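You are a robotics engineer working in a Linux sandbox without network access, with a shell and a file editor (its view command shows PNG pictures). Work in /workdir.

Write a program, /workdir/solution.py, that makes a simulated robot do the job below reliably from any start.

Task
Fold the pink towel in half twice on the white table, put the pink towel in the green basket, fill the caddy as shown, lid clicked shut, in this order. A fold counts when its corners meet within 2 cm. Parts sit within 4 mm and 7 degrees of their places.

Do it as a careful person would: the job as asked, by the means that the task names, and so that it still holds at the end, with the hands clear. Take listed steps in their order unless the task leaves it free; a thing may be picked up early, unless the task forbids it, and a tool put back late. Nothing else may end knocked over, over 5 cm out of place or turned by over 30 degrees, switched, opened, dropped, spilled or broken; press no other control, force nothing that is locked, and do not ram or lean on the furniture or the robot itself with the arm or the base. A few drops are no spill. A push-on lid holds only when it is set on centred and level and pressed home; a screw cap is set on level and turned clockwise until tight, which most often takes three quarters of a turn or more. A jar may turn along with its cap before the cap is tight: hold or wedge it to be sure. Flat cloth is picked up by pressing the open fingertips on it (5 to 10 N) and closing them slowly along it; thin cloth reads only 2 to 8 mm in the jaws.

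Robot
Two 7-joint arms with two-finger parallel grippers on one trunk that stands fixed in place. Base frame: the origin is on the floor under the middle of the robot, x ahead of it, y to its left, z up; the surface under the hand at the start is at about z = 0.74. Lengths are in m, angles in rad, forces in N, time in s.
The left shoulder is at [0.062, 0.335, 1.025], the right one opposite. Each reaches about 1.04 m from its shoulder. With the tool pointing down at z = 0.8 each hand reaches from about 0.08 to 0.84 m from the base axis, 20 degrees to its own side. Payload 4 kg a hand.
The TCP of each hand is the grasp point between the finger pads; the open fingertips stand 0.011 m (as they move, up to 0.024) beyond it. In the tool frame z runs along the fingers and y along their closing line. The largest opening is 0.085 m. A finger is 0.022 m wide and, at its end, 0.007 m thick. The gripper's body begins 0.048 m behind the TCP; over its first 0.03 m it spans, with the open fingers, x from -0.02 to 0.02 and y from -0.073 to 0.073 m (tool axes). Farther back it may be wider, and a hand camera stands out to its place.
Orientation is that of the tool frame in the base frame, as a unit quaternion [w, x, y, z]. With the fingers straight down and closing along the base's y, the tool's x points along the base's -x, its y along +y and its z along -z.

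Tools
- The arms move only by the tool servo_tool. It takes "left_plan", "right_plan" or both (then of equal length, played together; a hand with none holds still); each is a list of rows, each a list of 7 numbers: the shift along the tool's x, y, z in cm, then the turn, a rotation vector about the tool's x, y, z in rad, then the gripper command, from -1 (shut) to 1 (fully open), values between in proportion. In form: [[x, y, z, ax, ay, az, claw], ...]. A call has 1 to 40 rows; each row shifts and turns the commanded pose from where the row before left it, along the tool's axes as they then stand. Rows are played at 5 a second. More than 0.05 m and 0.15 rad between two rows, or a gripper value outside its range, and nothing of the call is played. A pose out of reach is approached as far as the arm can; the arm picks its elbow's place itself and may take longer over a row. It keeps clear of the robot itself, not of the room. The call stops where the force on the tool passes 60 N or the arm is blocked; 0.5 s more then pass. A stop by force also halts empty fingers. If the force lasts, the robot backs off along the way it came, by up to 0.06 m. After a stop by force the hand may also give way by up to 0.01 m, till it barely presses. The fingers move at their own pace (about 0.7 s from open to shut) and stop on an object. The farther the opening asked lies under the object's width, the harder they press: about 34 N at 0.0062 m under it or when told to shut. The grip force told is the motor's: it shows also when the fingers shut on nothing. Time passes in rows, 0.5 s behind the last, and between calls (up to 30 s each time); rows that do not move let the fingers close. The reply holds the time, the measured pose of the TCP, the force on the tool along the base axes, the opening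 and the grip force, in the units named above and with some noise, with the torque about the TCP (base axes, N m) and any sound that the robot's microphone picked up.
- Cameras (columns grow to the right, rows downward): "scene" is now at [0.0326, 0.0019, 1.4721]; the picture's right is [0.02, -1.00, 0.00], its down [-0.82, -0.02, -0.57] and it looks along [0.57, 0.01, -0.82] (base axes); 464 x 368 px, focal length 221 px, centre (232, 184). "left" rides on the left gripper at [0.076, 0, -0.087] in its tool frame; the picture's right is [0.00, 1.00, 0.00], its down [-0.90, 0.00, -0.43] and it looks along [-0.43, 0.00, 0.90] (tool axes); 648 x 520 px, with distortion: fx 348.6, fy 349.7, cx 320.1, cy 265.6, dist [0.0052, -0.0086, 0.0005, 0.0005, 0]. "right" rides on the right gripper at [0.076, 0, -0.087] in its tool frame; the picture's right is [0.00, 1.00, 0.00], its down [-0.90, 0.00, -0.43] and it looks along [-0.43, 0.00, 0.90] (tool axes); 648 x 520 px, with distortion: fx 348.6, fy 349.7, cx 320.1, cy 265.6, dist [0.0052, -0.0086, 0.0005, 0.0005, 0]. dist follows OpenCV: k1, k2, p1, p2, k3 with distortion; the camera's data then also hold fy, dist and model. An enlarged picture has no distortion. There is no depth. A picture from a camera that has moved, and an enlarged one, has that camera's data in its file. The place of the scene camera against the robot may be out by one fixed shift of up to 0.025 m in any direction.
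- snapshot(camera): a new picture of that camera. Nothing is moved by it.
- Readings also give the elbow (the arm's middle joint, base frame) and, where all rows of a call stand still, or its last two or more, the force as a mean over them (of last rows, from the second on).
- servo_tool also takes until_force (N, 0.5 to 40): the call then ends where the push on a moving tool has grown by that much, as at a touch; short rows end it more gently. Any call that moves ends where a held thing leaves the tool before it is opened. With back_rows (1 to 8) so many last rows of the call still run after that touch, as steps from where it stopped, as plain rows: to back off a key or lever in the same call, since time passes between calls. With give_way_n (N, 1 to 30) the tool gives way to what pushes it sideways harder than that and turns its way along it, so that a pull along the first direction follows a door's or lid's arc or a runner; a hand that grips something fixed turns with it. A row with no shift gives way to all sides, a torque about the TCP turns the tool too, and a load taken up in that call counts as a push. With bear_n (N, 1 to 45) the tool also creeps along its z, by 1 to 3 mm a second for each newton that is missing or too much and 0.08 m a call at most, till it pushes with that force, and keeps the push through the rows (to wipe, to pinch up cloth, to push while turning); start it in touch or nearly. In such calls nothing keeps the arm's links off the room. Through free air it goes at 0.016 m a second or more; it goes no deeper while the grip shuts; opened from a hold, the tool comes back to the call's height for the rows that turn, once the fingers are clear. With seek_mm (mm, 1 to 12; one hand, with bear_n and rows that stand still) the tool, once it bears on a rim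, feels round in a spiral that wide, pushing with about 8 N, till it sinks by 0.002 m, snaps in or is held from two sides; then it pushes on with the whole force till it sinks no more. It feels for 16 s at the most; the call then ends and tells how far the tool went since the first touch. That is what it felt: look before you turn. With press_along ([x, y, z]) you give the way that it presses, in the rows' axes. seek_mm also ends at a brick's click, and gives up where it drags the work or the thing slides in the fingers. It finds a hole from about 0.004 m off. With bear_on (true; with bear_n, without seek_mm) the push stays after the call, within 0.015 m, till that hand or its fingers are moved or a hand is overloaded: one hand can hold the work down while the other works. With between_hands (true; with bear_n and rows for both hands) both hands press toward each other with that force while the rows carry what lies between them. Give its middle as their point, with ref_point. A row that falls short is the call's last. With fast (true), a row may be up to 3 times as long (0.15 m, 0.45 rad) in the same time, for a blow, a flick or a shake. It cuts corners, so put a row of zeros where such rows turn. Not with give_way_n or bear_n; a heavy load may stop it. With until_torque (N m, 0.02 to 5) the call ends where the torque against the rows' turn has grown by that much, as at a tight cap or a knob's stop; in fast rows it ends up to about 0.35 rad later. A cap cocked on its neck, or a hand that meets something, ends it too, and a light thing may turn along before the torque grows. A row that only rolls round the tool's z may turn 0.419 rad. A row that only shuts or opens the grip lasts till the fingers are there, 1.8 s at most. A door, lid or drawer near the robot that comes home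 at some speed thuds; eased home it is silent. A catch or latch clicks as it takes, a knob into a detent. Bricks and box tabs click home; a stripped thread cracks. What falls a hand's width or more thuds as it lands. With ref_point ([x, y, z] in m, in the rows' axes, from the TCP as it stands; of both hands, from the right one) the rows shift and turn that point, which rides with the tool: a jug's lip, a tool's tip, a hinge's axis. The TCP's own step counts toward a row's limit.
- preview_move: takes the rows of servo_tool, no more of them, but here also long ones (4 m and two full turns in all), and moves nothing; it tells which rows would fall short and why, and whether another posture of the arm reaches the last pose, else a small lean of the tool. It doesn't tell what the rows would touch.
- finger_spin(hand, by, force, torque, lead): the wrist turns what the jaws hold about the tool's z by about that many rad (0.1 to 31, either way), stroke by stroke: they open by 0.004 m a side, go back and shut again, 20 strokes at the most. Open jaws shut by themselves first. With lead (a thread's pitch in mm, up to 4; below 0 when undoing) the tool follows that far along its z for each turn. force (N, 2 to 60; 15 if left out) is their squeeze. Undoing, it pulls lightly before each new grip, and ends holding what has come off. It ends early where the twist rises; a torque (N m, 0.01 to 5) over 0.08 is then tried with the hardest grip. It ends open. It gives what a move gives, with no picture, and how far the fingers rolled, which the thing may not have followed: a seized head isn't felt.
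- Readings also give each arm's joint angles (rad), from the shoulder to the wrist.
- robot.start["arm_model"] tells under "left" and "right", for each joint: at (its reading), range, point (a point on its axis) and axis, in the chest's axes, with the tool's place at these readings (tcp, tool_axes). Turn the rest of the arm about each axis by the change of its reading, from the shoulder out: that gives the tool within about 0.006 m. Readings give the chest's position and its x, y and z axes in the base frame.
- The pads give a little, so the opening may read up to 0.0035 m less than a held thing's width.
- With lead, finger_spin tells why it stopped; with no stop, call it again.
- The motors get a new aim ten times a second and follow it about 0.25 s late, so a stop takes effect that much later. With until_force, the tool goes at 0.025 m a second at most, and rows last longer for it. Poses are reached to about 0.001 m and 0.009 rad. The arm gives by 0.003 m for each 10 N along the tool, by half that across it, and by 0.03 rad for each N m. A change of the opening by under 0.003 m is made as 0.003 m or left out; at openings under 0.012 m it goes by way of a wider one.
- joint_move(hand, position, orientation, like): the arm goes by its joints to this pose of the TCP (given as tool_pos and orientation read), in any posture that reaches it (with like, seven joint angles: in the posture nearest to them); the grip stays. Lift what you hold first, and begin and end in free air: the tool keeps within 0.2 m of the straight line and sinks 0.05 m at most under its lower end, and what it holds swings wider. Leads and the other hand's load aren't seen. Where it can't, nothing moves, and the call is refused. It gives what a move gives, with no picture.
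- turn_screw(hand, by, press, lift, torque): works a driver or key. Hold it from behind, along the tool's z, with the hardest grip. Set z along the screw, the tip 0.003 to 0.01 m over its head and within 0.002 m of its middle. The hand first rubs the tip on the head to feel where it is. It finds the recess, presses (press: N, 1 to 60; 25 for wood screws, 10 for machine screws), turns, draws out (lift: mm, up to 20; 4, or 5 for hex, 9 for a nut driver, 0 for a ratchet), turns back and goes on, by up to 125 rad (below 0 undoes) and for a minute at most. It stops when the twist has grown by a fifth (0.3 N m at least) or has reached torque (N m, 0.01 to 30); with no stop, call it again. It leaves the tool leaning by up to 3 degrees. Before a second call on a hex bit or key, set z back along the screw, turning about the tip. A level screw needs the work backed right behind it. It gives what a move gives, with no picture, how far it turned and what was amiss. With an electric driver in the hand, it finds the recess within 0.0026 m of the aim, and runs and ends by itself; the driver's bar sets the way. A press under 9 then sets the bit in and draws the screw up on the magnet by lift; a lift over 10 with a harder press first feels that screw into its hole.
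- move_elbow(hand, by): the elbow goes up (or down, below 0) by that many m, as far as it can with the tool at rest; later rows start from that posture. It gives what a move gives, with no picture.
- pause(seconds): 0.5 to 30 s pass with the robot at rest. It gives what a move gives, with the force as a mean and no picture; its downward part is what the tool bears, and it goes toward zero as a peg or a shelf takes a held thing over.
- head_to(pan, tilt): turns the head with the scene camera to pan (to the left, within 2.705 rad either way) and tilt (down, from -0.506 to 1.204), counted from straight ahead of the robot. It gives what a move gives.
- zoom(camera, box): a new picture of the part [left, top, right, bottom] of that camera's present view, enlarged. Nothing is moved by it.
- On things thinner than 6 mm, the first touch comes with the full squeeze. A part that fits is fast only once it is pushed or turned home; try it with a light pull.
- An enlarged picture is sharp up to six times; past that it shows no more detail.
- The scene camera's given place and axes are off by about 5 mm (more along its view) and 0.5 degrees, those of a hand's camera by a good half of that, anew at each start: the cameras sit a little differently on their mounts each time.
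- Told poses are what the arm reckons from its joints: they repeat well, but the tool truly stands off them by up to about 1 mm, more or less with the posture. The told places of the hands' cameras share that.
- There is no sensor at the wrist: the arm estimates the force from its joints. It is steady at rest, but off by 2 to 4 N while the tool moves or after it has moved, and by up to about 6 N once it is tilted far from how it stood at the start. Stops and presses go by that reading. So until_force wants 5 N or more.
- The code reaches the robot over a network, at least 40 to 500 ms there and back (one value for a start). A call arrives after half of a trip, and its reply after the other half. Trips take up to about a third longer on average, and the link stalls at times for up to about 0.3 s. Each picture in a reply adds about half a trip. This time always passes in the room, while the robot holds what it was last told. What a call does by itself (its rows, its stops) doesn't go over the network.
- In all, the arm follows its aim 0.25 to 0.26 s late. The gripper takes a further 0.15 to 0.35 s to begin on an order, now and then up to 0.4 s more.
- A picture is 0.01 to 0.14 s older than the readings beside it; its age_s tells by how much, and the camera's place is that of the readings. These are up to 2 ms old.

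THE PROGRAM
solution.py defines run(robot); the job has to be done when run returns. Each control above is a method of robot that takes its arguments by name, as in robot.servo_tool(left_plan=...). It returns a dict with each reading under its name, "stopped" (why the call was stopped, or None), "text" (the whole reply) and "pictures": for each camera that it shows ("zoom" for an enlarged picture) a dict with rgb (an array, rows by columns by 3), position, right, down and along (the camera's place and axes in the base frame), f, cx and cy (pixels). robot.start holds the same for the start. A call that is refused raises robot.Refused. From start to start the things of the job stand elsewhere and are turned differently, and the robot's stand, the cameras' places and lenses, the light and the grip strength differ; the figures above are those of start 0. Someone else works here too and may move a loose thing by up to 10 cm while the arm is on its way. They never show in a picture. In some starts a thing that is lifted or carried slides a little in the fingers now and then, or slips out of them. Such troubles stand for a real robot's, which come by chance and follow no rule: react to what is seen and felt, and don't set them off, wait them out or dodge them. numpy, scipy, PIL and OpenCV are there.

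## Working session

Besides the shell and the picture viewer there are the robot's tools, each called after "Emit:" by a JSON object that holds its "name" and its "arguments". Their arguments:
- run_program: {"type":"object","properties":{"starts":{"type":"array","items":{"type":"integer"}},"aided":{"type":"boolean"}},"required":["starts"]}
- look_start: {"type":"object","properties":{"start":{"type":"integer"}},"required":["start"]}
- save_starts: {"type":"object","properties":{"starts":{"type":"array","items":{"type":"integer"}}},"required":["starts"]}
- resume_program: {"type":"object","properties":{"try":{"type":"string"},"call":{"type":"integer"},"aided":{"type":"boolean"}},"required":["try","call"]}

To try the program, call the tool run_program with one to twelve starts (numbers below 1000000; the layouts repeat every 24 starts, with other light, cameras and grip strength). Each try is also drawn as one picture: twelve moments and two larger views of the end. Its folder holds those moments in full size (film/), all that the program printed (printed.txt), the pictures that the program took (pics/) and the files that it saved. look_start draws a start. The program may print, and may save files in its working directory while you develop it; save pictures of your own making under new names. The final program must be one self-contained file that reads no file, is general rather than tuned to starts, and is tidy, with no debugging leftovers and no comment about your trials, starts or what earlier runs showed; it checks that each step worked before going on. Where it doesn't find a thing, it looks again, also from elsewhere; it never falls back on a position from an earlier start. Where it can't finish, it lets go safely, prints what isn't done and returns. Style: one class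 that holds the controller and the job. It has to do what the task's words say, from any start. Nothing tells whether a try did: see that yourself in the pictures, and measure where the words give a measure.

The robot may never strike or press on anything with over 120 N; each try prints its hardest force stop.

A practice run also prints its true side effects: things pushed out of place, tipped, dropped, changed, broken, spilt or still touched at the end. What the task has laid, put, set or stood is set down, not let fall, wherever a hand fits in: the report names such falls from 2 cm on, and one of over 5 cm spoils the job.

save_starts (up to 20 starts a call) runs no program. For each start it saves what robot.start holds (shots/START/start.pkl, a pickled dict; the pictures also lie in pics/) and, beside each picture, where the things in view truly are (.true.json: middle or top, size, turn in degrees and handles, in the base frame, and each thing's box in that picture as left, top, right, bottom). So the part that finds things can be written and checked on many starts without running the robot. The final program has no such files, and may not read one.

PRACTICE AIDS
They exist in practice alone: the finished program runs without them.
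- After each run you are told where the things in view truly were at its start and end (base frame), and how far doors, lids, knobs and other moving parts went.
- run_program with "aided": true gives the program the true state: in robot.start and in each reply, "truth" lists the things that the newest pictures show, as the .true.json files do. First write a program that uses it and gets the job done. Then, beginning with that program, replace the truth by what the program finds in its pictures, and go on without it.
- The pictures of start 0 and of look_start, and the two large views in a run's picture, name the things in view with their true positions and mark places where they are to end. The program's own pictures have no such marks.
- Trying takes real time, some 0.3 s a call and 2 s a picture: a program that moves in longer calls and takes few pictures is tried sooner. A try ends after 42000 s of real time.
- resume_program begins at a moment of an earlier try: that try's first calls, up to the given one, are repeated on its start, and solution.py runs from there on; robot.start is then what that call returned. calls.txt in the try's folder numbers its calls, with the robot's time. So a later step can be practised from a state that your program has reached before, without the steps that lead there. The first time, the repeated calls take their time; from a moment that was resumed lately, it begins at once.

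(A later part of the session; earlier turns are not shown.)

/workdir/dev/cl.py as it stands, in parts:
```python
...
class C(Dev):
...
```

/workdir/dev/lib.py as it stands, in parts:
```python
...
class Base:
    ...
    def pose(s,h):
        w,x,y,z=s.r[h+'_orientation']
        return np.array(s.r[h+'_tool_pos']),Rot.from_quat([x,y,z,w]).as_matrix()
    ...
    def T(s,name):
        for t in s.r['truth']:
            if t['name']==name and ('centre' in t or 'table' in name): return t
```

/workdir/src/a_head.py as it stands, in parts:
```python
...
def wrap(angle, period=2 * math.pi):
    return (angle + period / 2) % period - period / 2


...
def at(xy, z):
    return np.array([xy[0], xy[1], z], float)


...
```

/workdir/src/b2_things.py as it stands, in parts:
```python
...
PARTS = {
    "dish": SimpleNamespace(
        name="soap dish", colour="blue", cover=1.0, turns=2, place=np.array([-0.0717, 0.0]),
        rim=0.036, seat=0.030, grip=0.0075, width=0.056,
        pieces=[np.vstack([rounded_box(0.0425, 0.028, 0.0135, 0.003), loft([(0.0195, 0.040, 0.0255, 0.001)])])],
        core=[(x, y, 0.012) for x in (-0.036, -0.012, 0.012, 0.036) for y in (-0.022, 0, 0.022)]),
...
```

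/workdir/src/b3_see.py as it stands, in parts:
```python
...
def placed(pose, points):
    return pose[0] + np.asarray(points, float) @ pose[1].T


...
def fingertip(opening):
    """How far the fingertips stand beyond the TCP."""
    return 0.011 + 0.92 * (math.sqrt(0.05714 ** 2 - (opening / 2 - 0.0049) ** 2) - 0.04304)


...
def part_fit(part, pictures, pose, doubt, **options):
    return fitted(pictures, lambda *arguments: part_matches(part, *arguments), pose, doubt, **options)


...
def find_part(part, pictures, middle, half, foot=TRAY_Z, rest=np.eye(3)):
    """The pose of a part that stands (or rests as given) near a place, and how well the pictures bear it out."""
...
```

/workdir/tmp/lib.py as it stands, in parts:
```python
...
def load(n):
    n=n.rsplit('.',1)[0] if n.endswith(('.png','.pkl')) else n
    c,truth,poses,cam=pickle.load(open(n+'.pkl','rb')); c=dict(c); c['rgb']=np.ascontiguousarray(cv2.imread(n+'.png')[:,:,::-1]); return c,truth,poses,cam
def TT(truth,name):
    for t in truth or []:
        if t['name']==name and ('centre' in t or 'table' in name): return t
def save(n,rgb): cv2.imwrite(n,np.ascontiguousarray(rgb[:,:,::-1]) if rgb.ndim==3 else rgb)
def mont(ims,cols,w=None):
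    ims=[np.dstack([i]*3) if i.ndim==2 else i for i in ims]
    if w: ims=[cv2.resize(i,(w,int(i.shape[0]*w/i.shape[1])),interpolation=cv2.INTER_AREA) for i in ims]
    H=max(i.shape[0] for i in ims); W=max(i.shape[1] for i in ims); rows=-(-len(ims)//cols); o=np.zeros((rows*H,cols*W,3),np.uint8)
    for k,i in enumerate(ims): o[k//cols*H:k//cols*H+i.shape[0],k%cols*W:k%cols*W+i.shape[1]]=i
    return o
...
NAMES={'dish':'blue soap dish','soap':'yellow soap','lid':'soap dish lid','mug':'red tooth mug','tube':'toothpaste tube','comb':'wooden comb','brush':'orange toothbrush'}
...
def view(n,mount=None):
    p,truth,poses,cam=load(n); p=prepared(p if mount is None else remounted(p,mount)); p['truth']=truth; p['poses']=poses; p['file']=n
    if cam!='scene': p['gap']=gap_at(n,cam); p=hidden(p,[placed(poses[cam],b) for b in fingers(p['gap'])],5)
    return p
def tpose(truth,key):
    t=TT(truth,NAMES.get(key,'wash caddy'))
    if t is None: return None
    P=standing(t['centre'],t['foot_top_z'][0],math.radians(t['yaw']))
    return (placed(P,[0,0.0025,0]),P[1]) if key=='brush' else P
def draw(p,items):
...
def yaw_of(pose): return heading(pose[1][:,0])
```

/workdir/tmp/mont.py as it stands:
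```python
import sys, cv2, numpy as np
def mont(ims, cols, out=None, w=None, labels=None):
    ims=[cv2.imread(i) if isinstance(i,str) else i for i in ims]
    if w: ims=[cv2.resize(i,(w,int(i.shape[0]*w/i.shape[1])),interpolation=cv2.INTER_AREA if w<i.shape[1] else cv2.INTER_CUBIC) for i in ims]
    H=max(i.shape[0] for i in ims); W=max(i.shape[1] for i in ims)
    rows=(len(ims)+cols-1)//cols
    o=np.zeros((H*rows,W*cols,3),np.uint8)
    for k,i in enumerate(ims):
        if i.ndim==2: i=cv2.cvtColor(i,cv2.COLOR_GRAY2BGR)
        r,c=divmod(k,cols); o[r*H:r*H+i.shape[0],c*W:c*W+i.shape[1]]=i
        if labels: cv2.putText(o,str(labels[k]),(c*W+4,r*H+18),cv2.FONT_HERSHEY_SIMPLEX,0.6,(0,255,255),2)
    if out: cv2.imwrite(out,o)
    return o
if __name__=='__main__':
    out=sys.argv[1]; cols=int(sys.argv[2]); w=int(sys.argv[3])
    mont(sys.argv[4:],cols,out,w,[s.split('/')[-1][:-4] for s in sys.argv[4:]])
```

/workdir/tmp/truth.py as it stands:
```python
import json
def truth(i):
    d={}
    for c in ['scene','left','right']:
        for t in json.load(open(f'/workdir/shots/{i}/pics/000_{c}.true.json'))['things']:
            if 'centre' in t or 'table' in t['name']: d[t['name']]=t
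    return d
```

View /workdir/start0/pics/000_scene.png

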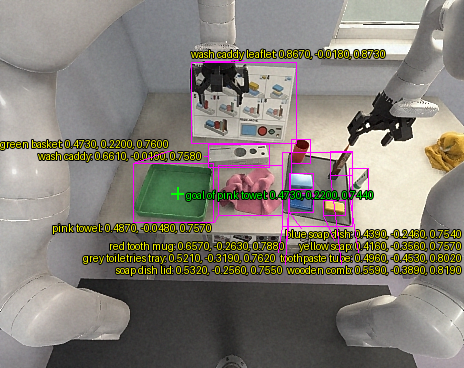

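```bash
cd /workdir/tmp && python3 - <<'E'
from lib import *
from truth import truth
for i in range(24):
    d=truth(i); tb=d['white table']['top']; xe=tb[0]-0.4
    tr=d['grey toiletries tray']; b=d['green basket']; c=d['wash caddy']
    f=lambda n:('(%.2f %.2f %4d z%.3f)'%(*d[n]['centre'][:2],d[n]['yaw'],d[n]['foot_top_z'][0])) if n in d else '-'
    print(i,'xe%.2f ty%.2f'%(xe,tb[1]),'B(%.2f %.2f %d)'%(*b['centre'][:2],b['yaw']),'T(%.2f %.2f %d)'%(*tr['centre'][:2],tr['yaw']),'C(%.2f %.2f %d)'%(*c['centre'][:2],c['yaw']),'mug',f('red tooth mug'),'tube',f('toothpaste tube'),'lid',f('soap dish lid'), 'leaf(%.2f %.2f)'%tuple(d['wash caddy leaflet']['centre'][:2]) if 'wash caddy leaflet' in d else '', [k for k in d if k not in NAMES.values() and k not in('white table','grey toiletries tray','green basket','wash caddy','pink towel','wash caddy leaflet')])
E
```

```text
0 xe0.33 ty-0.31 B(0.47 0.22 -94) T(0.52 -0.32 -102) C(0.66 -0.01 -83) mug (0.66 -0.26  134 z0.744) tube (0.50 -0.45  -17 z0.740) lid (0.53 -0.26  -96 z0.744) leaf(0.87 -0.02) []
1 xe0.33 ty-0.31 B(0.48 0.34 -94) T(0.53 -0.36 -103) C(0.58 -0.06 -56) mug (0.65 -0.30   26 z0.744) tube (0.57 -0.38  164 z0.744) lid (0.54 -0.30 -103 z0.744)  []
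2 xe0.28 ty-0.21 B(0.42 0.42 -99) T(0.45 -0.27 -86) C(0.57 0.12 108) mug (0.56 -0.22  -50 z0.744) tube (0.57 -0.07   82 z0.740) lid (0.45 -0.24 -166 z0.744)  []
3 xe0.38 ty-0.11 B(0.52 0.51 -96) T(0.55 -0.13 -87) C(0.63 0.24 -142) mug (0.59 0.03  170 z0.740) tube (0.52 -0.24  159 z0.744) lid (0.57 -0.08   63 z0.744) leaf(0.89 0.14) []
4 xe0.33 ty-0.31 B(0.47 0.26 -97) T(0.53 -0.27 -84) C(0.60 -0.05 -1) mug (0.64 -0.27  175 z0.744) tube (0.54 -0.35   89 z0.744) lid (0.52 -0.24 -164 z0.744)  []
5 xe0.23 ty-0.26 B(0.39 0.38 -89) T(0.43 -0.28 -101) C(0.56 0.04 -97) mug (0.53 -0.25 -101 z0.744) tube (0.42 -0.31  -86 z0.744) lid (0.43 -0.23 -101 z0.744) leaf(0.73 0.01) []
6 xe0.38 ty-0.26 B(0.51 0.39 -86) T(0.56 -0.27 -87) C(0.67 0.04 90) mug (0.68 -0.23 -132 z0.744) tube (0.55 -0.33  -87 z0.744) lid (0.56 -0.25   24 z0.744)  []
7 xe0.28 ty-0.31 B(0.42 0.31 -90) T(0.47 -0.32 -90) C(0.55 -0.03 25) mug (0.51 -0.17   90 z0.740) tube (0.60 -0.30 -127 z0.744) lid (0.50 -0.28  -58 z0.744) leaf(0.84 -0.04) []
8 xe0.38 ty-0.31 B(0.52 0.25 -90) T(0.57 -0.36 -99) C(0.65 -0.11 11) mug (0.67 -0.32  -99 z0.744) tube (0.69 -0.41  -43 z0.744) lid (0.58 -0.30  -99 z0.744)  []
9 xe0.38 ty-0.31 B(0.51 0.33 -86) T(0.56 -0.35 -103) C(0.64 -0.08 -145) mug (0.68 -0.30 -130 z0.744) tube (0.67 -0.39  -39 z0.744) lid (0.58 -0.29  168 z0.744)  []
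10 xe0.33 ty-0.21 B(0.46 0.42 -91) T(0.50 -0.25 -85) C(0.61 0.12 109) mug (0.62 -0.16   39 z0.744) tube (0.60 -0.07  174 z0.740) lid (0.50 -0.22 -169 z0.744)  []
11 xe0.33 ty-0.26 B(0.46 0.36 -87) T(0.52 -0.32 -90) C(0.59 -0.02 58) mug (0.64 -0.25    8 z0.744) tube (0.52 -0.38 -124 z0.744) lid (0.53 -0.30  -96 z0.744) leaf(0.87 0.01) []
12 xe0.28 ty-0.31 B(0.41 0.33 -93) T(0.46 -0.33 -91) C(0.59 0.01 -77) mug (0.49 -0.17  160 z0.740) tube (0.45 -0.40  -92 z0.744) lid (0.54 -0.30  -55 z0.744) leaf(0.80 -0.07) []
13 xe0.38 ty-0.21 B(0.52 0.43 -83) T(0.59 -0.24 -87) C(0.70 0.09 96) mug (0.69 -0.17  -19 z0.744) tube (0.64 -0.08   -3 z0.740) lid (0.58 -0.19  -87 z0.744)  []
14 xe0.33 ty-0.21 B(0.49 0.42 -90) T(0.51 -0.26 -93) C(0.58 0.04 -166) mug (0.60 -0.07  -87 z0.740) tube (0.58 -0.27    5 z0.744) lid (0.51 -0.21  -93 z0.744)  []
15 xe0.28 ty-0.31 B(0.42 0.34 -92) T(0.49 -0.35 -96) C(0.53 0.02 73) mug (0.50 -0.17  -13 z0.740) tube (0.45 -0.37  175 z0.744) lid (0.49 -0.30  -96 z0.744) leaf(0.87 -0.08) []
16 xe0.38 ty-0.31 B(0.53 0.29 -89) T(0.54 -0.34 -89) C(0.65 0.01 64) mug (0.66 -0.30 -127 z0.744) tube (0.52 -0.41  164 z0.744) lid (0.54 -0.28  -89 z0.744) leaf(0.89 -0.02) []
17 xe0.28 ty-0.01 B(0.41 0.60 -91) T(0.48 -0.04 -85) C(0.53 0.27 7) mug (0.60 -0.03  126 z0.744) tube (0.47 0.13 -131 z0.740) lid (0.47 0.01  -85 z0.744)  []
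18 xe0.38 ty-0.01 B(0.53 0.60 -88) T(0.55 0.02 -90) C(0.62 0.26 -139) mug (0.68 0.06   46 z0.744) tube (0.52 -0.08   20 z0.744) lid (0.55 0.07  -90 z0.744)  []
19 xe0.33 ty-0.26 B(0.45 0.39 -89) T(0.52 -0.31 -103) C(0.63 0.03 -96) mug (0.65 -0.25  -41 z0.744) tube (0.49 -0.39  -52 z0.744) lid (0.53 -0.27   32 z0.744)  []
20 xe0.33 ty-0.31 B(0.46 0.34 -91) T(0.52 -0.31 -88) C(0.58 0.01 114) mug (0.61 -0.28  -92 z0.744) tube (0.51 -0.37  -88 z0.744) lid (0.52 -0.26  -88 z0.744)  []
21 xe0.38 ty-0.31 B(0.53 0.32 -82) T(0.56 -0.35 -89) C(0.69 0.01 101) mug (0.68 -0.32  158 z0.744) tube (0.52 -0.18  123 z0.740) lid (0.58 -0.33   76 z0.744)  []
22 xe0.38 ty-0.31 B(0.53 0.30 -88) T(0.57 -0.36 -92) C(0.66 -0.01 106) mug (0.69 -0.34   68 z0.744) tube (0.54 -0.45 -146 z0.744) lid (0.58 -0.31  165 z0.744)  []
23 xe0.23 ty-0.16 B(0.39 0.48 -90) T(0.42 -0.14 -85) C(0.50 0.14 -109) mug (0.51 -0.06 -149 z0.744) tube (0.41 -0.20  -85 z0.744) lid (0.41 -0.09  -85 z0.744) leaf(0.81 0.07) []
```

```bash
cd /workdir/tmp && cat > t7.py <<'E'
from lib import *
M=pickle.load(open('/workdir/tmp/mounts.pkl','rb'))
H={'dish':.0195,'soap':.027,'lid':.023,'mug':.088,'tube':.124,'comb':.15,'brush':.178}
def comp(a,b): return placed(a,b[0]),a[1]@b[1]
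def rel(a,b): return (b[0]-a[0])@a[1],a[1].T@b[1]
key=sys.argv[1]; part=PARTS[key]; ims=[]
def err(pose,V):
    t=TT(V['truth'],NAMES[key])
    if t is None: return None
    c=placed(pose,[0,-0.0025*(key=='brush'),H[key]/2]); R=V['poses']['right'][1]
    return np.round((c-t['centre'])@R*1000,1),round(math.degrees(wrap(yaw_of(pose)-math.radians(t['yaw']),math.pi)),1),t['tilt'],round(math.degrees(math.acos(min(pose[1][2,2],1))),1)
for d in sorted(glob.glob('/workdir/runs/016_*')):
    m=M[d]; F=sorted(glob.glob(d+'/my/*_%s_*.png'%key))
    hv=[f for f in F if 'hover' in f]
    if not hv: continue
    sh=[f for f in F if 'shut' in f and f<hv[-1]][-1]; nr=[f for f in F if 'near' in f and f<sh][-1]
    N,S,Hv=view(nr,m),view(sh,m),view(hv[-1],m); T=tpose(N['truth'],key)
    if T is None: continue
    foot=T[0][2]
    P,lk=find_part(part,[N],T[0]+[0.01,-0.01,0],0.04,foot)
    if P is None: print(d[-7:],'none'); continue
    if key=='brush': P=(P[0],T[1])
    sway=0.02*(part.turns==1)
    P,_,sh0,c0=part_fit(part,[N],(at(P[0],foot),P[1]),(.003,.003,0,sway,sway,.1*(key not in('mug','brush'))),reaches=(5,3,3))
    tool=S['poses']['right']; tp=placed(tool,[0,0,fingertip(S['gap'])])
    P2,_,s2,c2=part_fit(part,[S],P,(.003,.002,0,.02,.03,.05),pivot=(tp,tool[1]))
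    held=rel(tool,P2); tool=Hv['poses']['right']; tp=placed(tool,[0,0,fingertip(S['gap'])])
    P3=comp(tool,held)
    P4,_,s4,c4=part_fit(part,[Hv],P3,(.002,.0007,.003,.01,.05,.02),pivot=(tp,tool[1]),reaches=(16,10,6,3,3))
    print(d[-7:],'near',err(P,N),'%.2f'%sh0,'| shut',err(P2,S),'%.2f'%s2,'| kept',err(P3,Hv)[:1],'| hover',err(P4,Hv),'%.2f %d'%(s4,c4))
    if len(ims)<9: ims+=[draw(N,[(key,P)]),draw(S,[(key,P2)]),draw(Hv,[(key,P4)])]
save('/workdir/tmp/m_%s.png'%key,mont(ims[:6],3,520))
E
for k in dish soap lid mug tube comb brush; do (python3 t7.py $k > t7_$k.txt 2>&1 &) ; done; sleep 45; for k in dish soap lid mug tube comb brush; do echo == $k; cat t7_$k.txt | sed 's/array//g; s/np.float64//g; s/  */ /g'; done; nproc
```

```text
== dish
start19 near (([0.9, 0.2, 0.2]), 0.8, 0, 0.0) 0.83 | shut (([0.1, 0.5, 0.2]), 0.2, 0, 2.7) 0.68 | kept (([-0.8, -0. , 0.2]),) | hover (([-1.8, 0.2, 3.1]), 0.5, 1, 1.5) 0.83 105
start24 near (([ 1.4, -0.7, 0.2]), 0.5, 0, 0.0) 0.69 | shut (([ 1.1, -1. , 0.2]), 1.2, 0, 3.6) 0.73 | kept (([ 0.5, -0.3, -0.6]),) | hover (([-0.7, 0.2, 2.1]), 0.7, 0, 1.5) 0.80 99
start26 near (([-1.3, -0.5, 0.3]), -0.3, 0, 0.0) 0.79 | shut (([-1.5, 0.1, 0.4]), -0.7, 0, 4.7) 0.73 | kept (([-0.9, -0.4, -0. ]),) | hover (([-2.6, -0.4, 2.8]), 0.3, 0, 0.9) 0.79 89
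start34 near (([-0.3, 0.1, 0.3]), 0.5, 0, 0.0) 0.86 | shut (([-0.5, 0.7, 0.3]), 2.1, 0, 1.6) 0.67 | kept (([-0.6, 1.1, -0.3]),) | hover (([-2. , -0.7, 2.5]), 0.7, 0, 1.1) 0.78 90
start36 near (([-1.4, -0.3, 0.3]), -0.6, 0, 0.0) 0.54 | shut (([-0.1, 0.8, 0.4]), -1.0, 0, 4.1) 0.81 | kept (([-0.5, 0.4, 0.1]),) | hover (([-1.8, 0. , 3. ]), -0.6, 0, 1.4) 0.60 75
start43 near (([ 0.4, -0.4, 0.2]), 0.7, 0, 0.0) 0.84 | shut (([-0.3, -0.6, 0.2]), 1.1, 0, 2.6) 0.77 | kept (([-0.6, -0.7, -7.3]),) | hover (([-1.5, -0.1, 1.9]), -0.6, 3, 1.9) 0.79 88
start45 near (([-0.4, 0.3, 0.3]), 0.6, 0, 0.0) 0.70 | shut (([-1.3, -0.2, 0.3]), 0.2, 0, 2.1) 0.62 | kept (([-1.6, -0.7, 0.4]),) | hover (([-2.4, -0.9, 3. ]), -0.3, 0, 1.6) 0.77 97
_start5 near (([-0.9, 0.7, 0.3]), -0.3, 0, 0.0) 0.90 | shut (([-1.3, -0.5, 0.3]), 0.5, 0, 4.3) 0.75 | kept (([-1.6, -0. , -4.6]),) | hover (([-2.9, 0.1, 2.2]), -0.3, 1, 2.3) 0.92 105
== soap
start19 near (([ 0.2, -0.3, -0.5]), 0.9, 0, 0.0) 0.75 | shut (([ 0.2, -0.1, 0.5]), 0.7, 0, 3.0) 0.71 | kept (([-0.2, -0.2, -0. ]),) | hover (([-1.1, 0.2, 2.6]), 0.1, 1, 0.8) 0.92 81
start24 near (([ 0.6, -0.5, -0.5]), 0.5, 0, 0.0) 0.88 | shut (([ 0.4, -1. , -0.5]), 0.8, 0, 2.9) 0.66 | kept (([ 0.9, -0.8, -0.2]),) | hover (([-0.2, -0.4, 1.9]), 0.7, 0, 0.4) 0.93 81
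start26 near (([-0.4, -0.1, -0.5]), -0.1, 0, 0.0) 0.82 | shut (([-0.1, -0.2, -0.5]), 0.1, 0, 3.0) 0.64 | kept (([-0.8, 0.3, -0.1]),) | hover (([-1.9, 0.2, 1.6]), 1.0, 0, 0.9) 0.64 57
start34 near (([-0.5, -0. , -0.5]), 0.6, 0, 0.0) 0.89 | shut (([-0.6, -0.2, -0.5]), 0.3, 0, 2.7) 0.63 | kept (([ 0.3, -0.1, 0.2]),) | hover (([-0.7, -0.3, 1.9]), 0.6, 0, 1.5) 0.91 86
start36 near (([-0.4, -0.2, -0.5]), -0.9, 0, 0.0) 0.77 | shut (([-0.3, -0.2, 0.5]), -1.3, 0, 1.9) 0.55 | kept (([-0.4, -1. , -0.7]),) | hover (([-1.2, -0.6, 1.6]), -0.4, 0, 0.4) 0.83 76
start43 near (([ 0.7, -0.3, -0.5]), 0.7, 0, 0.0) 0.76 | shut (([-0. , 0.1, -0.6]), 0.2, 0, 3.1) 0.68 | kept (([ 0.6, -0.1, -6.3]),) | hover (([-0.1, -0.4, 1.6]), 0.2, 0, 0.9) 0.90 76
start45 near (([-0.9, -0.5, -0.5]), 0.2, 0, 0.0) 0.58 | shut (([-1.4, 0. , -0.5]), -0.6, 0, 3.4) 0.74 | kept (([-1.5, -0.1, -0.1]),) | hover (([-2.2, -0.3, 1.7]), 0.3, 0, 0.3) 0.93 84
_start5 near (([-1.4, 0.3, -0.5]), -0.3, 0, 0.0) 0.76 | shut (([-1.5, -0.4, -0.5]), -0.5, 0, 3.5) 0.72 | kept (([-1.6, -0.1, -3.2]),) | hover (([-2.3, -0.5, 2.3]), 0.0, 0, 0.9) 0.73 64
== lid
start19 near (([-0.3, -0.1, -0.5]), 0.5, 0, 0.0) 0.82 | shut (([-0.5, -0.8, -0.5]), 0.4, 0, 0.5) 0.96 | kept (([ 0.2, -1.3, -3.2]),) | hover (([ 0.3, -0.6, 0.9]), 0.2, 0, 0.5) 0.92 109
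start24 near (([ 0.7, -0.6, -0.5]), 0.4, 0, 0.0) 0.77 | shut (([ 1. , -0.7, 0.5]), 0.1, 0, 0.9) 0.84 | kept (([1.1, 0.2, 0.1]),) | hover (([0.5, 0.1, 1. ]), 0.3, 0, 0.4) 0.95 111
start26 near (([ 4.6, 0.9, -0.5]), -0.3, 0, 0.0) 0.46 | shut (([-1.2, 1.1, -0.6]), 0.6, 0, 0.7) 0.91 | kept (([-1.7, 0.5, -0.6]),) | hover (([-0.9, -0.3, 0.3]), 0.0, 0, 0.5) 0.71 83
start34 near (([-0.4, 0.3, -0.5]), 0.5, 0, 0.0) 0.98 | shut (([-0.8, -1. , 0.5]), 0.3, 0, 0.5) 0.99 | kept (([-1.2, -1.7, 0.4]),) | hover (([-0.9, -1. , 0.5]), 0.4, 0, 0.8) 0.90 106
start36 near (([-0.8, 0.5, -0.5]), 0.2, 0, 0.0) 0.96 | shut (([-1.2, 0.8, 0.5]), -0.1, 0, 0.8) 0.92 | kept (([-0.1, 0.9, -0.3]),) | hover (([-0.6, 1.9, 1.8]), -1.3, 0, 1.4) 0.67 79
start43 near (([ 0.3, -0.3, -0.5]), 0.5, 0, 0.0) 0.87 | shut (([-0.1, -0.4, 0.5]), 0.4, 0, 0.8) 0.90 | kept (([ 0. , -1. , -4.1]),) | hover (([-0. , -0.1, 1.1]), 0.3, 0, 0.2) 0.89 105
start45 near (([-0.9, -0.2, -0.5]), 0.2, 0, 0.0) 0.97 | shut (([-1. , -0.2, 0.5]), 0.5, 0, 0.9) 0.87 | kept (([-0.7, -0.3, -0.3]),) | hover (([-0.4, -0.2, 0.5]), -0.1, 1, 1.3) 0.66 77
_start5 near (([-1.4, -0.1, -0.5]), -0.3, 0, 0.0) 1.00 | shut (([-1.6, -0.4, -0.5]), -0.2, 0, 1.0) 0.85 | kept (([-1.4, -0.7, -6.4]),) | hover (([-1.8, -0.8, 0.9]), -0.2, 0, 0.3) 0.85 102
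== mug
start19 near (([-0.1, -0.2, -0. ]), 41.0, 0, 0.0) 0.94 | shut (([-0. , -0.9, 0. ]), 40.9, 0, 0.4) 0.91 | kept (([-0.3, -1.1, -0.2]),) | hover (([-2.7, -0.5, 1.7]), 30.6, 0, 1.2) 0.35 39
start24 near (([-0.6, -0.6, -0. ]), 46.0, 0, 0.0) 0.88 | shut (([-0.2, -0.9, -0. ]), 45.9, 0, 0.1) 0.79 | kept (([ 0.8, -0.4, 0. ]),) | hover (([-1. , 0.4, 2. ]), 46.1, 0, 0.7) 0.37 41
start26 near (([-0.8, 0.2, 0. ]), 50.0, 0, 0.0) 0.75 | shut (([-0.9, -0.2, 0. ]), 50.6, 0, 0.3) 0.77 | kept (([-1.3, -0.2, 0.7]),) | hover (([-3.1, -0.2, 1.9]), 50.7, 0, 1.2) 0.48 55
start34 near (([-0.8, -0.2, -0. ]), -39.0, 0, 0.0) 0.89 | shut (([-1.6, -0.2, 0. ]), -40.0, 0, 1.0) 0.79 | kept (([-2.1, -1.6, 0.3]),) | hover (([-5.7, -1. , 3. ]), -40.0, 0, 1.3) 0.49 57
start36 near (([-0.5, 0.3, -0. ]), 20.0, 0, 0.0) 0.78 | shut (([-0.4, -0.3, -0. ]), 19.9, 0, 0.2) 0.80 | kept (([-1.2, 0.7, 0.2]),) | hover (([-1.7, -0.3, 1. ]), 19.3, 0, 0.9) 0.67 77
start43 near (([ 0.2, -0. , -0. ]), 41.0, 0, 0.0) 0.89 | shut (([ 0. , -0.1, 0. ]), 41.5, 0, 0.2) 0.78 | kept (([ 0.6, -0.8, 0.5]),) | hover (([-2.3, 0.7, 2.4]), 37.5, 0, 2.7) 0.37 39
start45 near (([-0.1, 0.6, -0. ]), 22.0, 0, 0.0) 0.82 | shut (([-0.3, 0.2, -0. ]), 23.2, 0, 0.3) 0.81 | kept (([-0.1, -1.6, -0.6]),) | hover (([-3.6, -0.3, 1.1]), 23.5, 0, 4.6) 0.33 37
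_start5 near (([-0.1, 1. , -0. ]), -75.0, 0, 0.0) 0.98 | shut (([-0.6, 1.1, -0. ]), -74.5, 0, 0.3) 0.91 | kept (([-1.8, 0.1, 0.2]),) | hover (([-2.4, -0.4, 0.7]), -71.2, 0, 0.1) 0.44 48
== tube
start19 near (([13.2, 0.3, -0.1]), -10.5, 0, 0.0) 0.08 | shut (([ 3.6, -0.5, 0.8]), -11.2, 1, 4.5) 0.30 | kept (([ 2.8, -0.8, 1.2]),) | hover (([ 2.7, -1. , 2. ]), -11.4, 1, 4.1) 0.31 16
start24 near (([18. , 0.3, -0. ]), -4.6, 0, 0.0) 0.13 | shut (([17.8, -0.9, -0. ]), -4.1, 0, 0.4) 0.12 | kept (([17.3, -1.3, 0.2]),) | hover (([17.6, -0.6, 1.2]), -4.7, 0, 0.2) 0.04 3
start26 none
start34 none
start36 near (([ 0.9, 0.1, -0. ]), 2.3, 0, 0.0) 0.23 | shut (([ 0.4, 0.8, -0. ]), 4.3, 1, 1.1) 0.42 | kept (([0.5, 0.8, 0.3]),) | hover (([0.9, 1.2, 1.2]), 4.8, 2, 1.0) 0.19 12
start43 near (([13.5, -2.3, -0. ]), 4.7, 0, 0.0) 0.16 | shut (([16.8, -1.7, -0. ]), 2.3, 1, 1.4) 0.10 | kept (([16.7, -0.9, -4.9]),) | hover (([ 8.5, -0.8, -3.2]), 2.5, 1, 8.9) 0.27 13
start45 none
_start5 near (([13.9, 1.1, 0. ]), -2.4, 0, 0.0) 0.17 | shut (([14.6, 0.6, 0.1]), -2.6, 0, 0.2) 0.07 | kept (([14.6, 0.9, -0.1]),) | hover (([8.1, 0.7, 0.4]), -2.4, 1, 7.5) 0.20 10
== comb
start19 near (([4.7, 1. , 0. ]), 6.3, 2, 1.8) 0.53 | shut (([4. , 0.1, 0. ]), 3.4, 0, 1.8) 0.59 | kept (([3.6, 0.1, 0. ]),) | hover (([ 3.9, 0.6, -0.1]), 3.9, 0, 1.3) 0.39 23
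start24 near (([-0.1, -1.1, 0. ]), -4.7, 0, 0.4) 0.59 | shut (([-1.9, -1.5, -0. ]), -4.6, 0, 0.5) 0.75 | kept (([-1.3, -1.1, 0.4]),) | hover (([-1.9, -1.3, 0.4]), -4.8, 0, 0.9) 0.38 20
start26 near (([ 1.1, -1. , 0.1]), 5.2, 2, 2.1) 0.44 | shut (([ 0.4, -0. , 0. ]), 5.8, 1, 0.9) 0.71 | kept (([ 0.1, -0.3, -0.1]),) | hover (([1.1, 0.1, 0. ]), 6.3, 0, 1.0) 0.42 25
start34 near (([-9. , -3.2, -0. ]), -10.7, 2, 2.1) 0.52 | shut (([-10.5, -0.6, -0.1]), -4.9, 0, 1.4) 0.84 | kept (([-10.4, -0.8, 0. ]),) | hover (([-11.8, -0.9, -0.4]), -4.7, 0, 1.0) 0.89 49
start36 near (([11.2, 0.2, 0. ]), 8.4, 2, 1.3) 0.56 | shut (([10.1, 1.3, 0. ]), 8.5, 0, 1.2) 0.41 | kept (([10.2, 0.6, 0.1]),) | hover (([5.7, 0.8, 0.7]), 7.3, 0, 5.2) 0.54 29
start43 near (([-5.2, 0.9, 0. ]), 6.0, 2, 1.7) 0.63 | shut (([-3.1, 1.1, 0.1]), 4.4, 0, 1.0) 0.74 | kept (([-3.5, -0.1, -0.1]),) | hover (([-6.4, 0.3, -0.7]), 4.1, 0, 2.0) 0.75 39
start45 near (([-5. , 1.1, 0. ]), 5.1, 2, 1.9) 0.59 | shut (([-6.9, 0.7, 0. ]), 5.6, 0, 1.4) 0.78 | kept (([-6. , -0.5, -0.2]),) | hover (([-5.5, -0.3, -0.2]), 5.8, 0, 0.7) 0.25 15
_start5 near (([-3.3, 1.2, 0. ]), 5.1, 2, 1.8) 0.68 | shut (([-1.5, 1.3, -0. ]), 6.0, 0, 0.7) 0.76 | kept (([-0.7, 1.1, -3.7]),) | hover (([-2.4, 0.9, -2.8]), 5.8, 1, 3.3) 0.62 31
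== brush
start19 near (([-3.3, -0.2, -0.1]), -0.0, 1, 1.3) 0.61 | shut (([-3.9, -0.5, -0.2]), -0.3, 1, 2.9) 0.70 | kept (([-3.2, -0.4, 0. ]),) | hover (([-1.4, -1.3, 0.2]), -0.5, 0, 1.0) 0.54 40
start24 near (([-1.9, -1.5, -0. ]), -0.0, 0, 1.5) 0.73 | shut (([-3. , -1. , -0.1]), 0.4, 0, 2.8) 0.68 | kept (([-2.9, -0.7, -0.9]),) | hover (([-1.1, -1.2, -0.3]), 0.7, 0, 1.5) 0.59 45
start26 near (([-8.4, 1.1, -0.1]), -0.0, 1, 0.8) 0.46 | shut (([-4.4, 1. , -0.2]), 0.0, 1, 1.7) 0.62 | kept (([-4.7, 1.5, 0.3]),) | hover (([-5.3, 1. , 0.4]), -0.2, 0, 2.5) 0.58 42
start34 near (([-4.2, 1. , -0. ]), 0.0, 0, 1.3) 0.59 | shut (([-3.3, 0.5, -0.1]), 0.2, 0, 1.8) 0.67 | kept (([-4.2, -0.7, 0.5]),) | hover (([-0.6, -1. , 1.6]), -0.6, 0, 1.1) 0.41 33
start36 near (([-6.5, 1. , -0. ]), 0.0, 0, 0.6) 0.49 | shut (([-4.4, 1. , -0.2]), 0.2, 0, 2.6) 0.71 | kept (([-4.7, 1. , -0.5]),) | hover (([-5.6, 0.9, -0.8]), -0.1, 0, 3.1) 0.57 43
start43 near (([-5.3, 0. , -0. ]), -0.0, 1, 1.3) 0.54 | shut (([-2.7, 0.1, -0.1]), 0.0, 1, 2.1) 0.71 | kept (([-3.3, -0.7, -0.2]),) | hover (([-4.7, -0.6, -0.6]), 0.5, 1, 2.8) 0.60 41
start45 near (([-1.6, 0.8, -0. ]), 0.0, 1, 1.1) 0.58 | shut (([-2.6, 1. , -0. ]), 0.1, 1, 1.3) 0.68 | kept (([-2.6, 0.2, -0.3]),) | hover (([-5.2, -0.1, -0.9]), 0.3, 1, 3.1) 0.65 49
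_start5 near (([-1.4, 0.7, -0. ]), 0.0, 0, 1.6) 0.77 | shut (([-2.7, 0.6, -0.1]), 0.3, 0, 3.3) 0.73 | kept (([-3. , 0.8, 0.2]),) | hover (([1.2, 0.9, 0.8]), 0.8, 0, 0.8) 0.30 23
2
```

```bash
cd /workdir/tmp && python3 mont.py m.png 1 1500 m_tube.png m_comb.png >/dev/null; python3 -c "
import cv2
a=cv2.imread('m.png'); print(a.shape)"
```

```text
(1602, 1500, 3)
```

View /workdir/tmp/m.png

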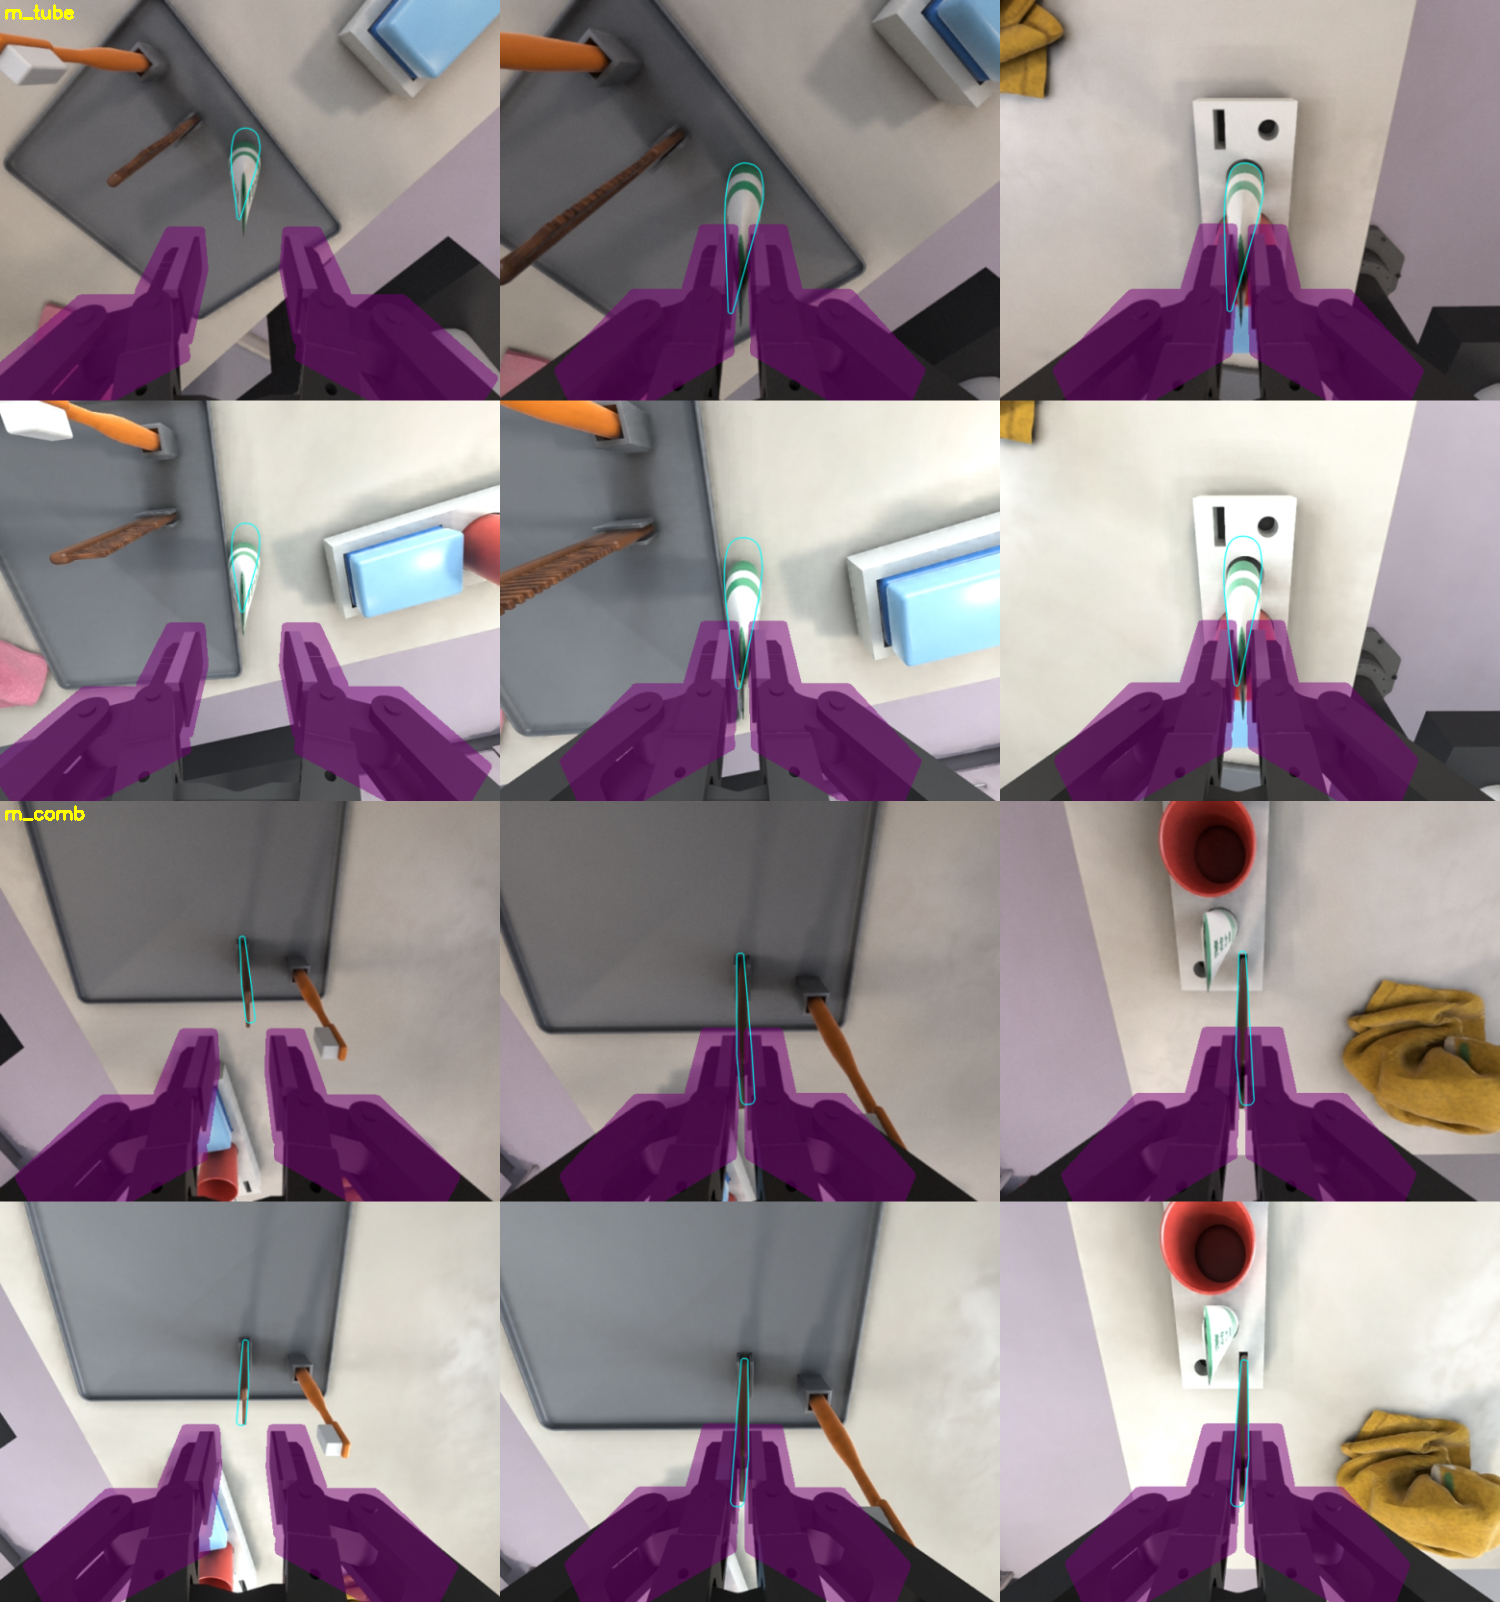

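```bash
cd /workdir/tmp && python3 - <<'E'
import cv2,numpy as np
ims=[cv2.imread('m_%s.png'%k)[:417] for k in ('dish','soap','mug','brush')]
cv2.imwrite('m.png',np.vstack(ims))
E
```

```text
(no output)
```

View /workdir/tmp/m.png

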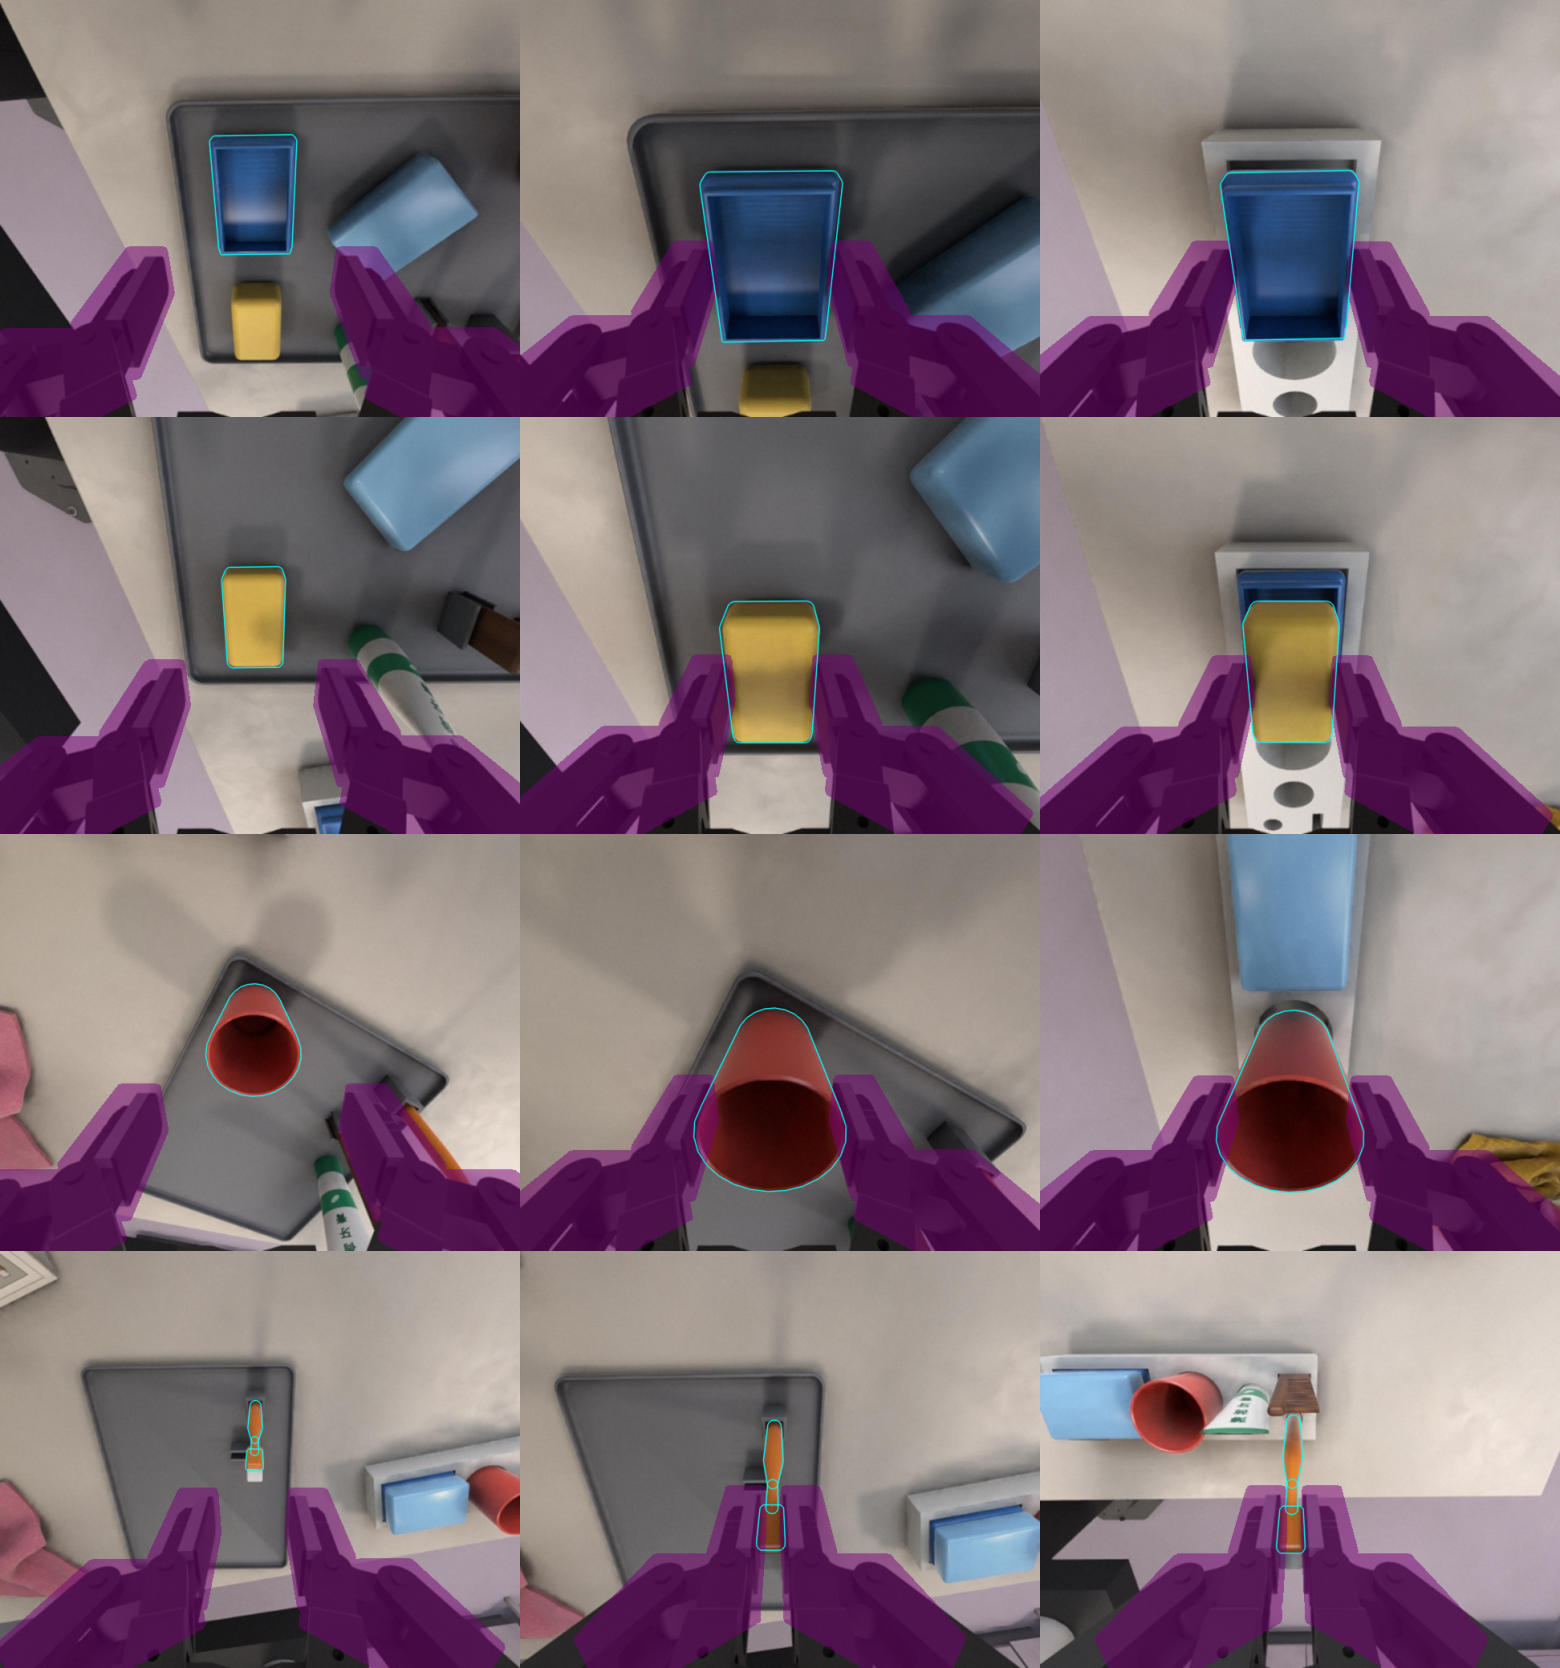

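```bash
cd /workdir && for d in runs/016_* runs/015_start13; do echo "== $d"; grep -E "SLIP|TIPPED|LOST|left the|snap|thud" $d/log.txt | cut -c1-260; done; ls runs/016_start5; sed -n 1,12p runs/016_start5/printed.txt | cut -c1-300
```

```text
== runs/016_start19
[106 194s r575]   > servo_tool ['heard: snap', "stopped in row 26 (right hand): the force on the tool changed by as much as was asked; the commanded pose now lies on the row's line, as far along as the tool got"]
[207 343s r1093]   > servo_tool ['heard: thud, thud']
== runs/016_start24
[106 179s r558]   > servo_tool ['heard: snap', "stopped in row 26 (right hand): the force on the tool changed by as much as was asked; the commanded pose now lies on the row's line, as far along as the tool got"]
== runs/016_start26
[107 187s r603]   > servo_tool ['heard: snap', "stopped in row 26 (right hand): the force on the tool changed by as much as was asked; the commanded pose now lies on the row's line, as far along as the tool got"]
== runs/016_start34
[107 195s r634]   > servo_tool ['heard: snap', "stopped in row 26 (right hand): the force on the tool changed by as much as was asked; the commanded pose now lies on the row's line, as far along as the tool got"]
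== runs/016_start36
[106 181s r589]   > servo_tool ['heard: snap', "stopped in row 26 (right hand): the force on the tool changed by as much as was asked; the commanded pose now lies on the row's line, as far along as the tool got"]
== runs/016_start43
[45 100s r252]   > servo_tool ['stopped in row 2 (right hand): the held thing left the tool; the commanded pose is now the measured one']
[106 194s r595]   > servo_tool ['heard: snap', "stopped in row 26 (right hand): the force on the tool changed by as much as was asked; the commanded pose now lies on the row's line, as far along as the tool got"]
== runs/016_start45
[42 98s r258] SLIP {'name': 'blue soap dish', 'centre': [0.468, -0.322, 0.754], 'size': [0.085, 0.056, 0.02], 'yaw': -89.0, 'tilt': 0, 'foot_top_z': [0.744, 0.763]}
[121 222s r728]   > servo_tool ['heard: snap']
[122 223s r731]   > servo_tool ['stopped in row 2 (right hand): the held thing left the tool; the commanded pose is now the measured one']
[221 369s r1208]   > servo_tool ['heard: thud']
[222 370s r1211]   > servo_tool ['heard: thud, thud']
== runs/016_start5
[65 140s r401]   > servo_tool ['stopped in row 4 (right hand): the held thing left the tool; the commanded pose is now the measured one']
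[66 140s r403] SLIP {'name': 'yellow soap', 'centre': [0.319, -0.321, 0.757], 'size': [0.068, 0.04, 0.027], 'yaw': -102.0, 'tilt': 0, 'foot_top_z': [0.744, 0.771]}
[120 234s r747]   > servo_tool ['heard: snap']
[121 235s r752]   > servo_tool ['stopped in row 2 (right hand): the held thing left the tool; the commanded pose is now the measured one']
== runs/015_start13
[101 190s r453]   > servo_tool ['heard: snap', "stopped in row 26 (right hand): the force on the tool changed by as much as was asked; the commanded pose now lies on the row's line, as far along as the tool got"]
calls.txt
film
film.png
log.txt
moves.pkl
my
pics
printed.txt
solution.py
```

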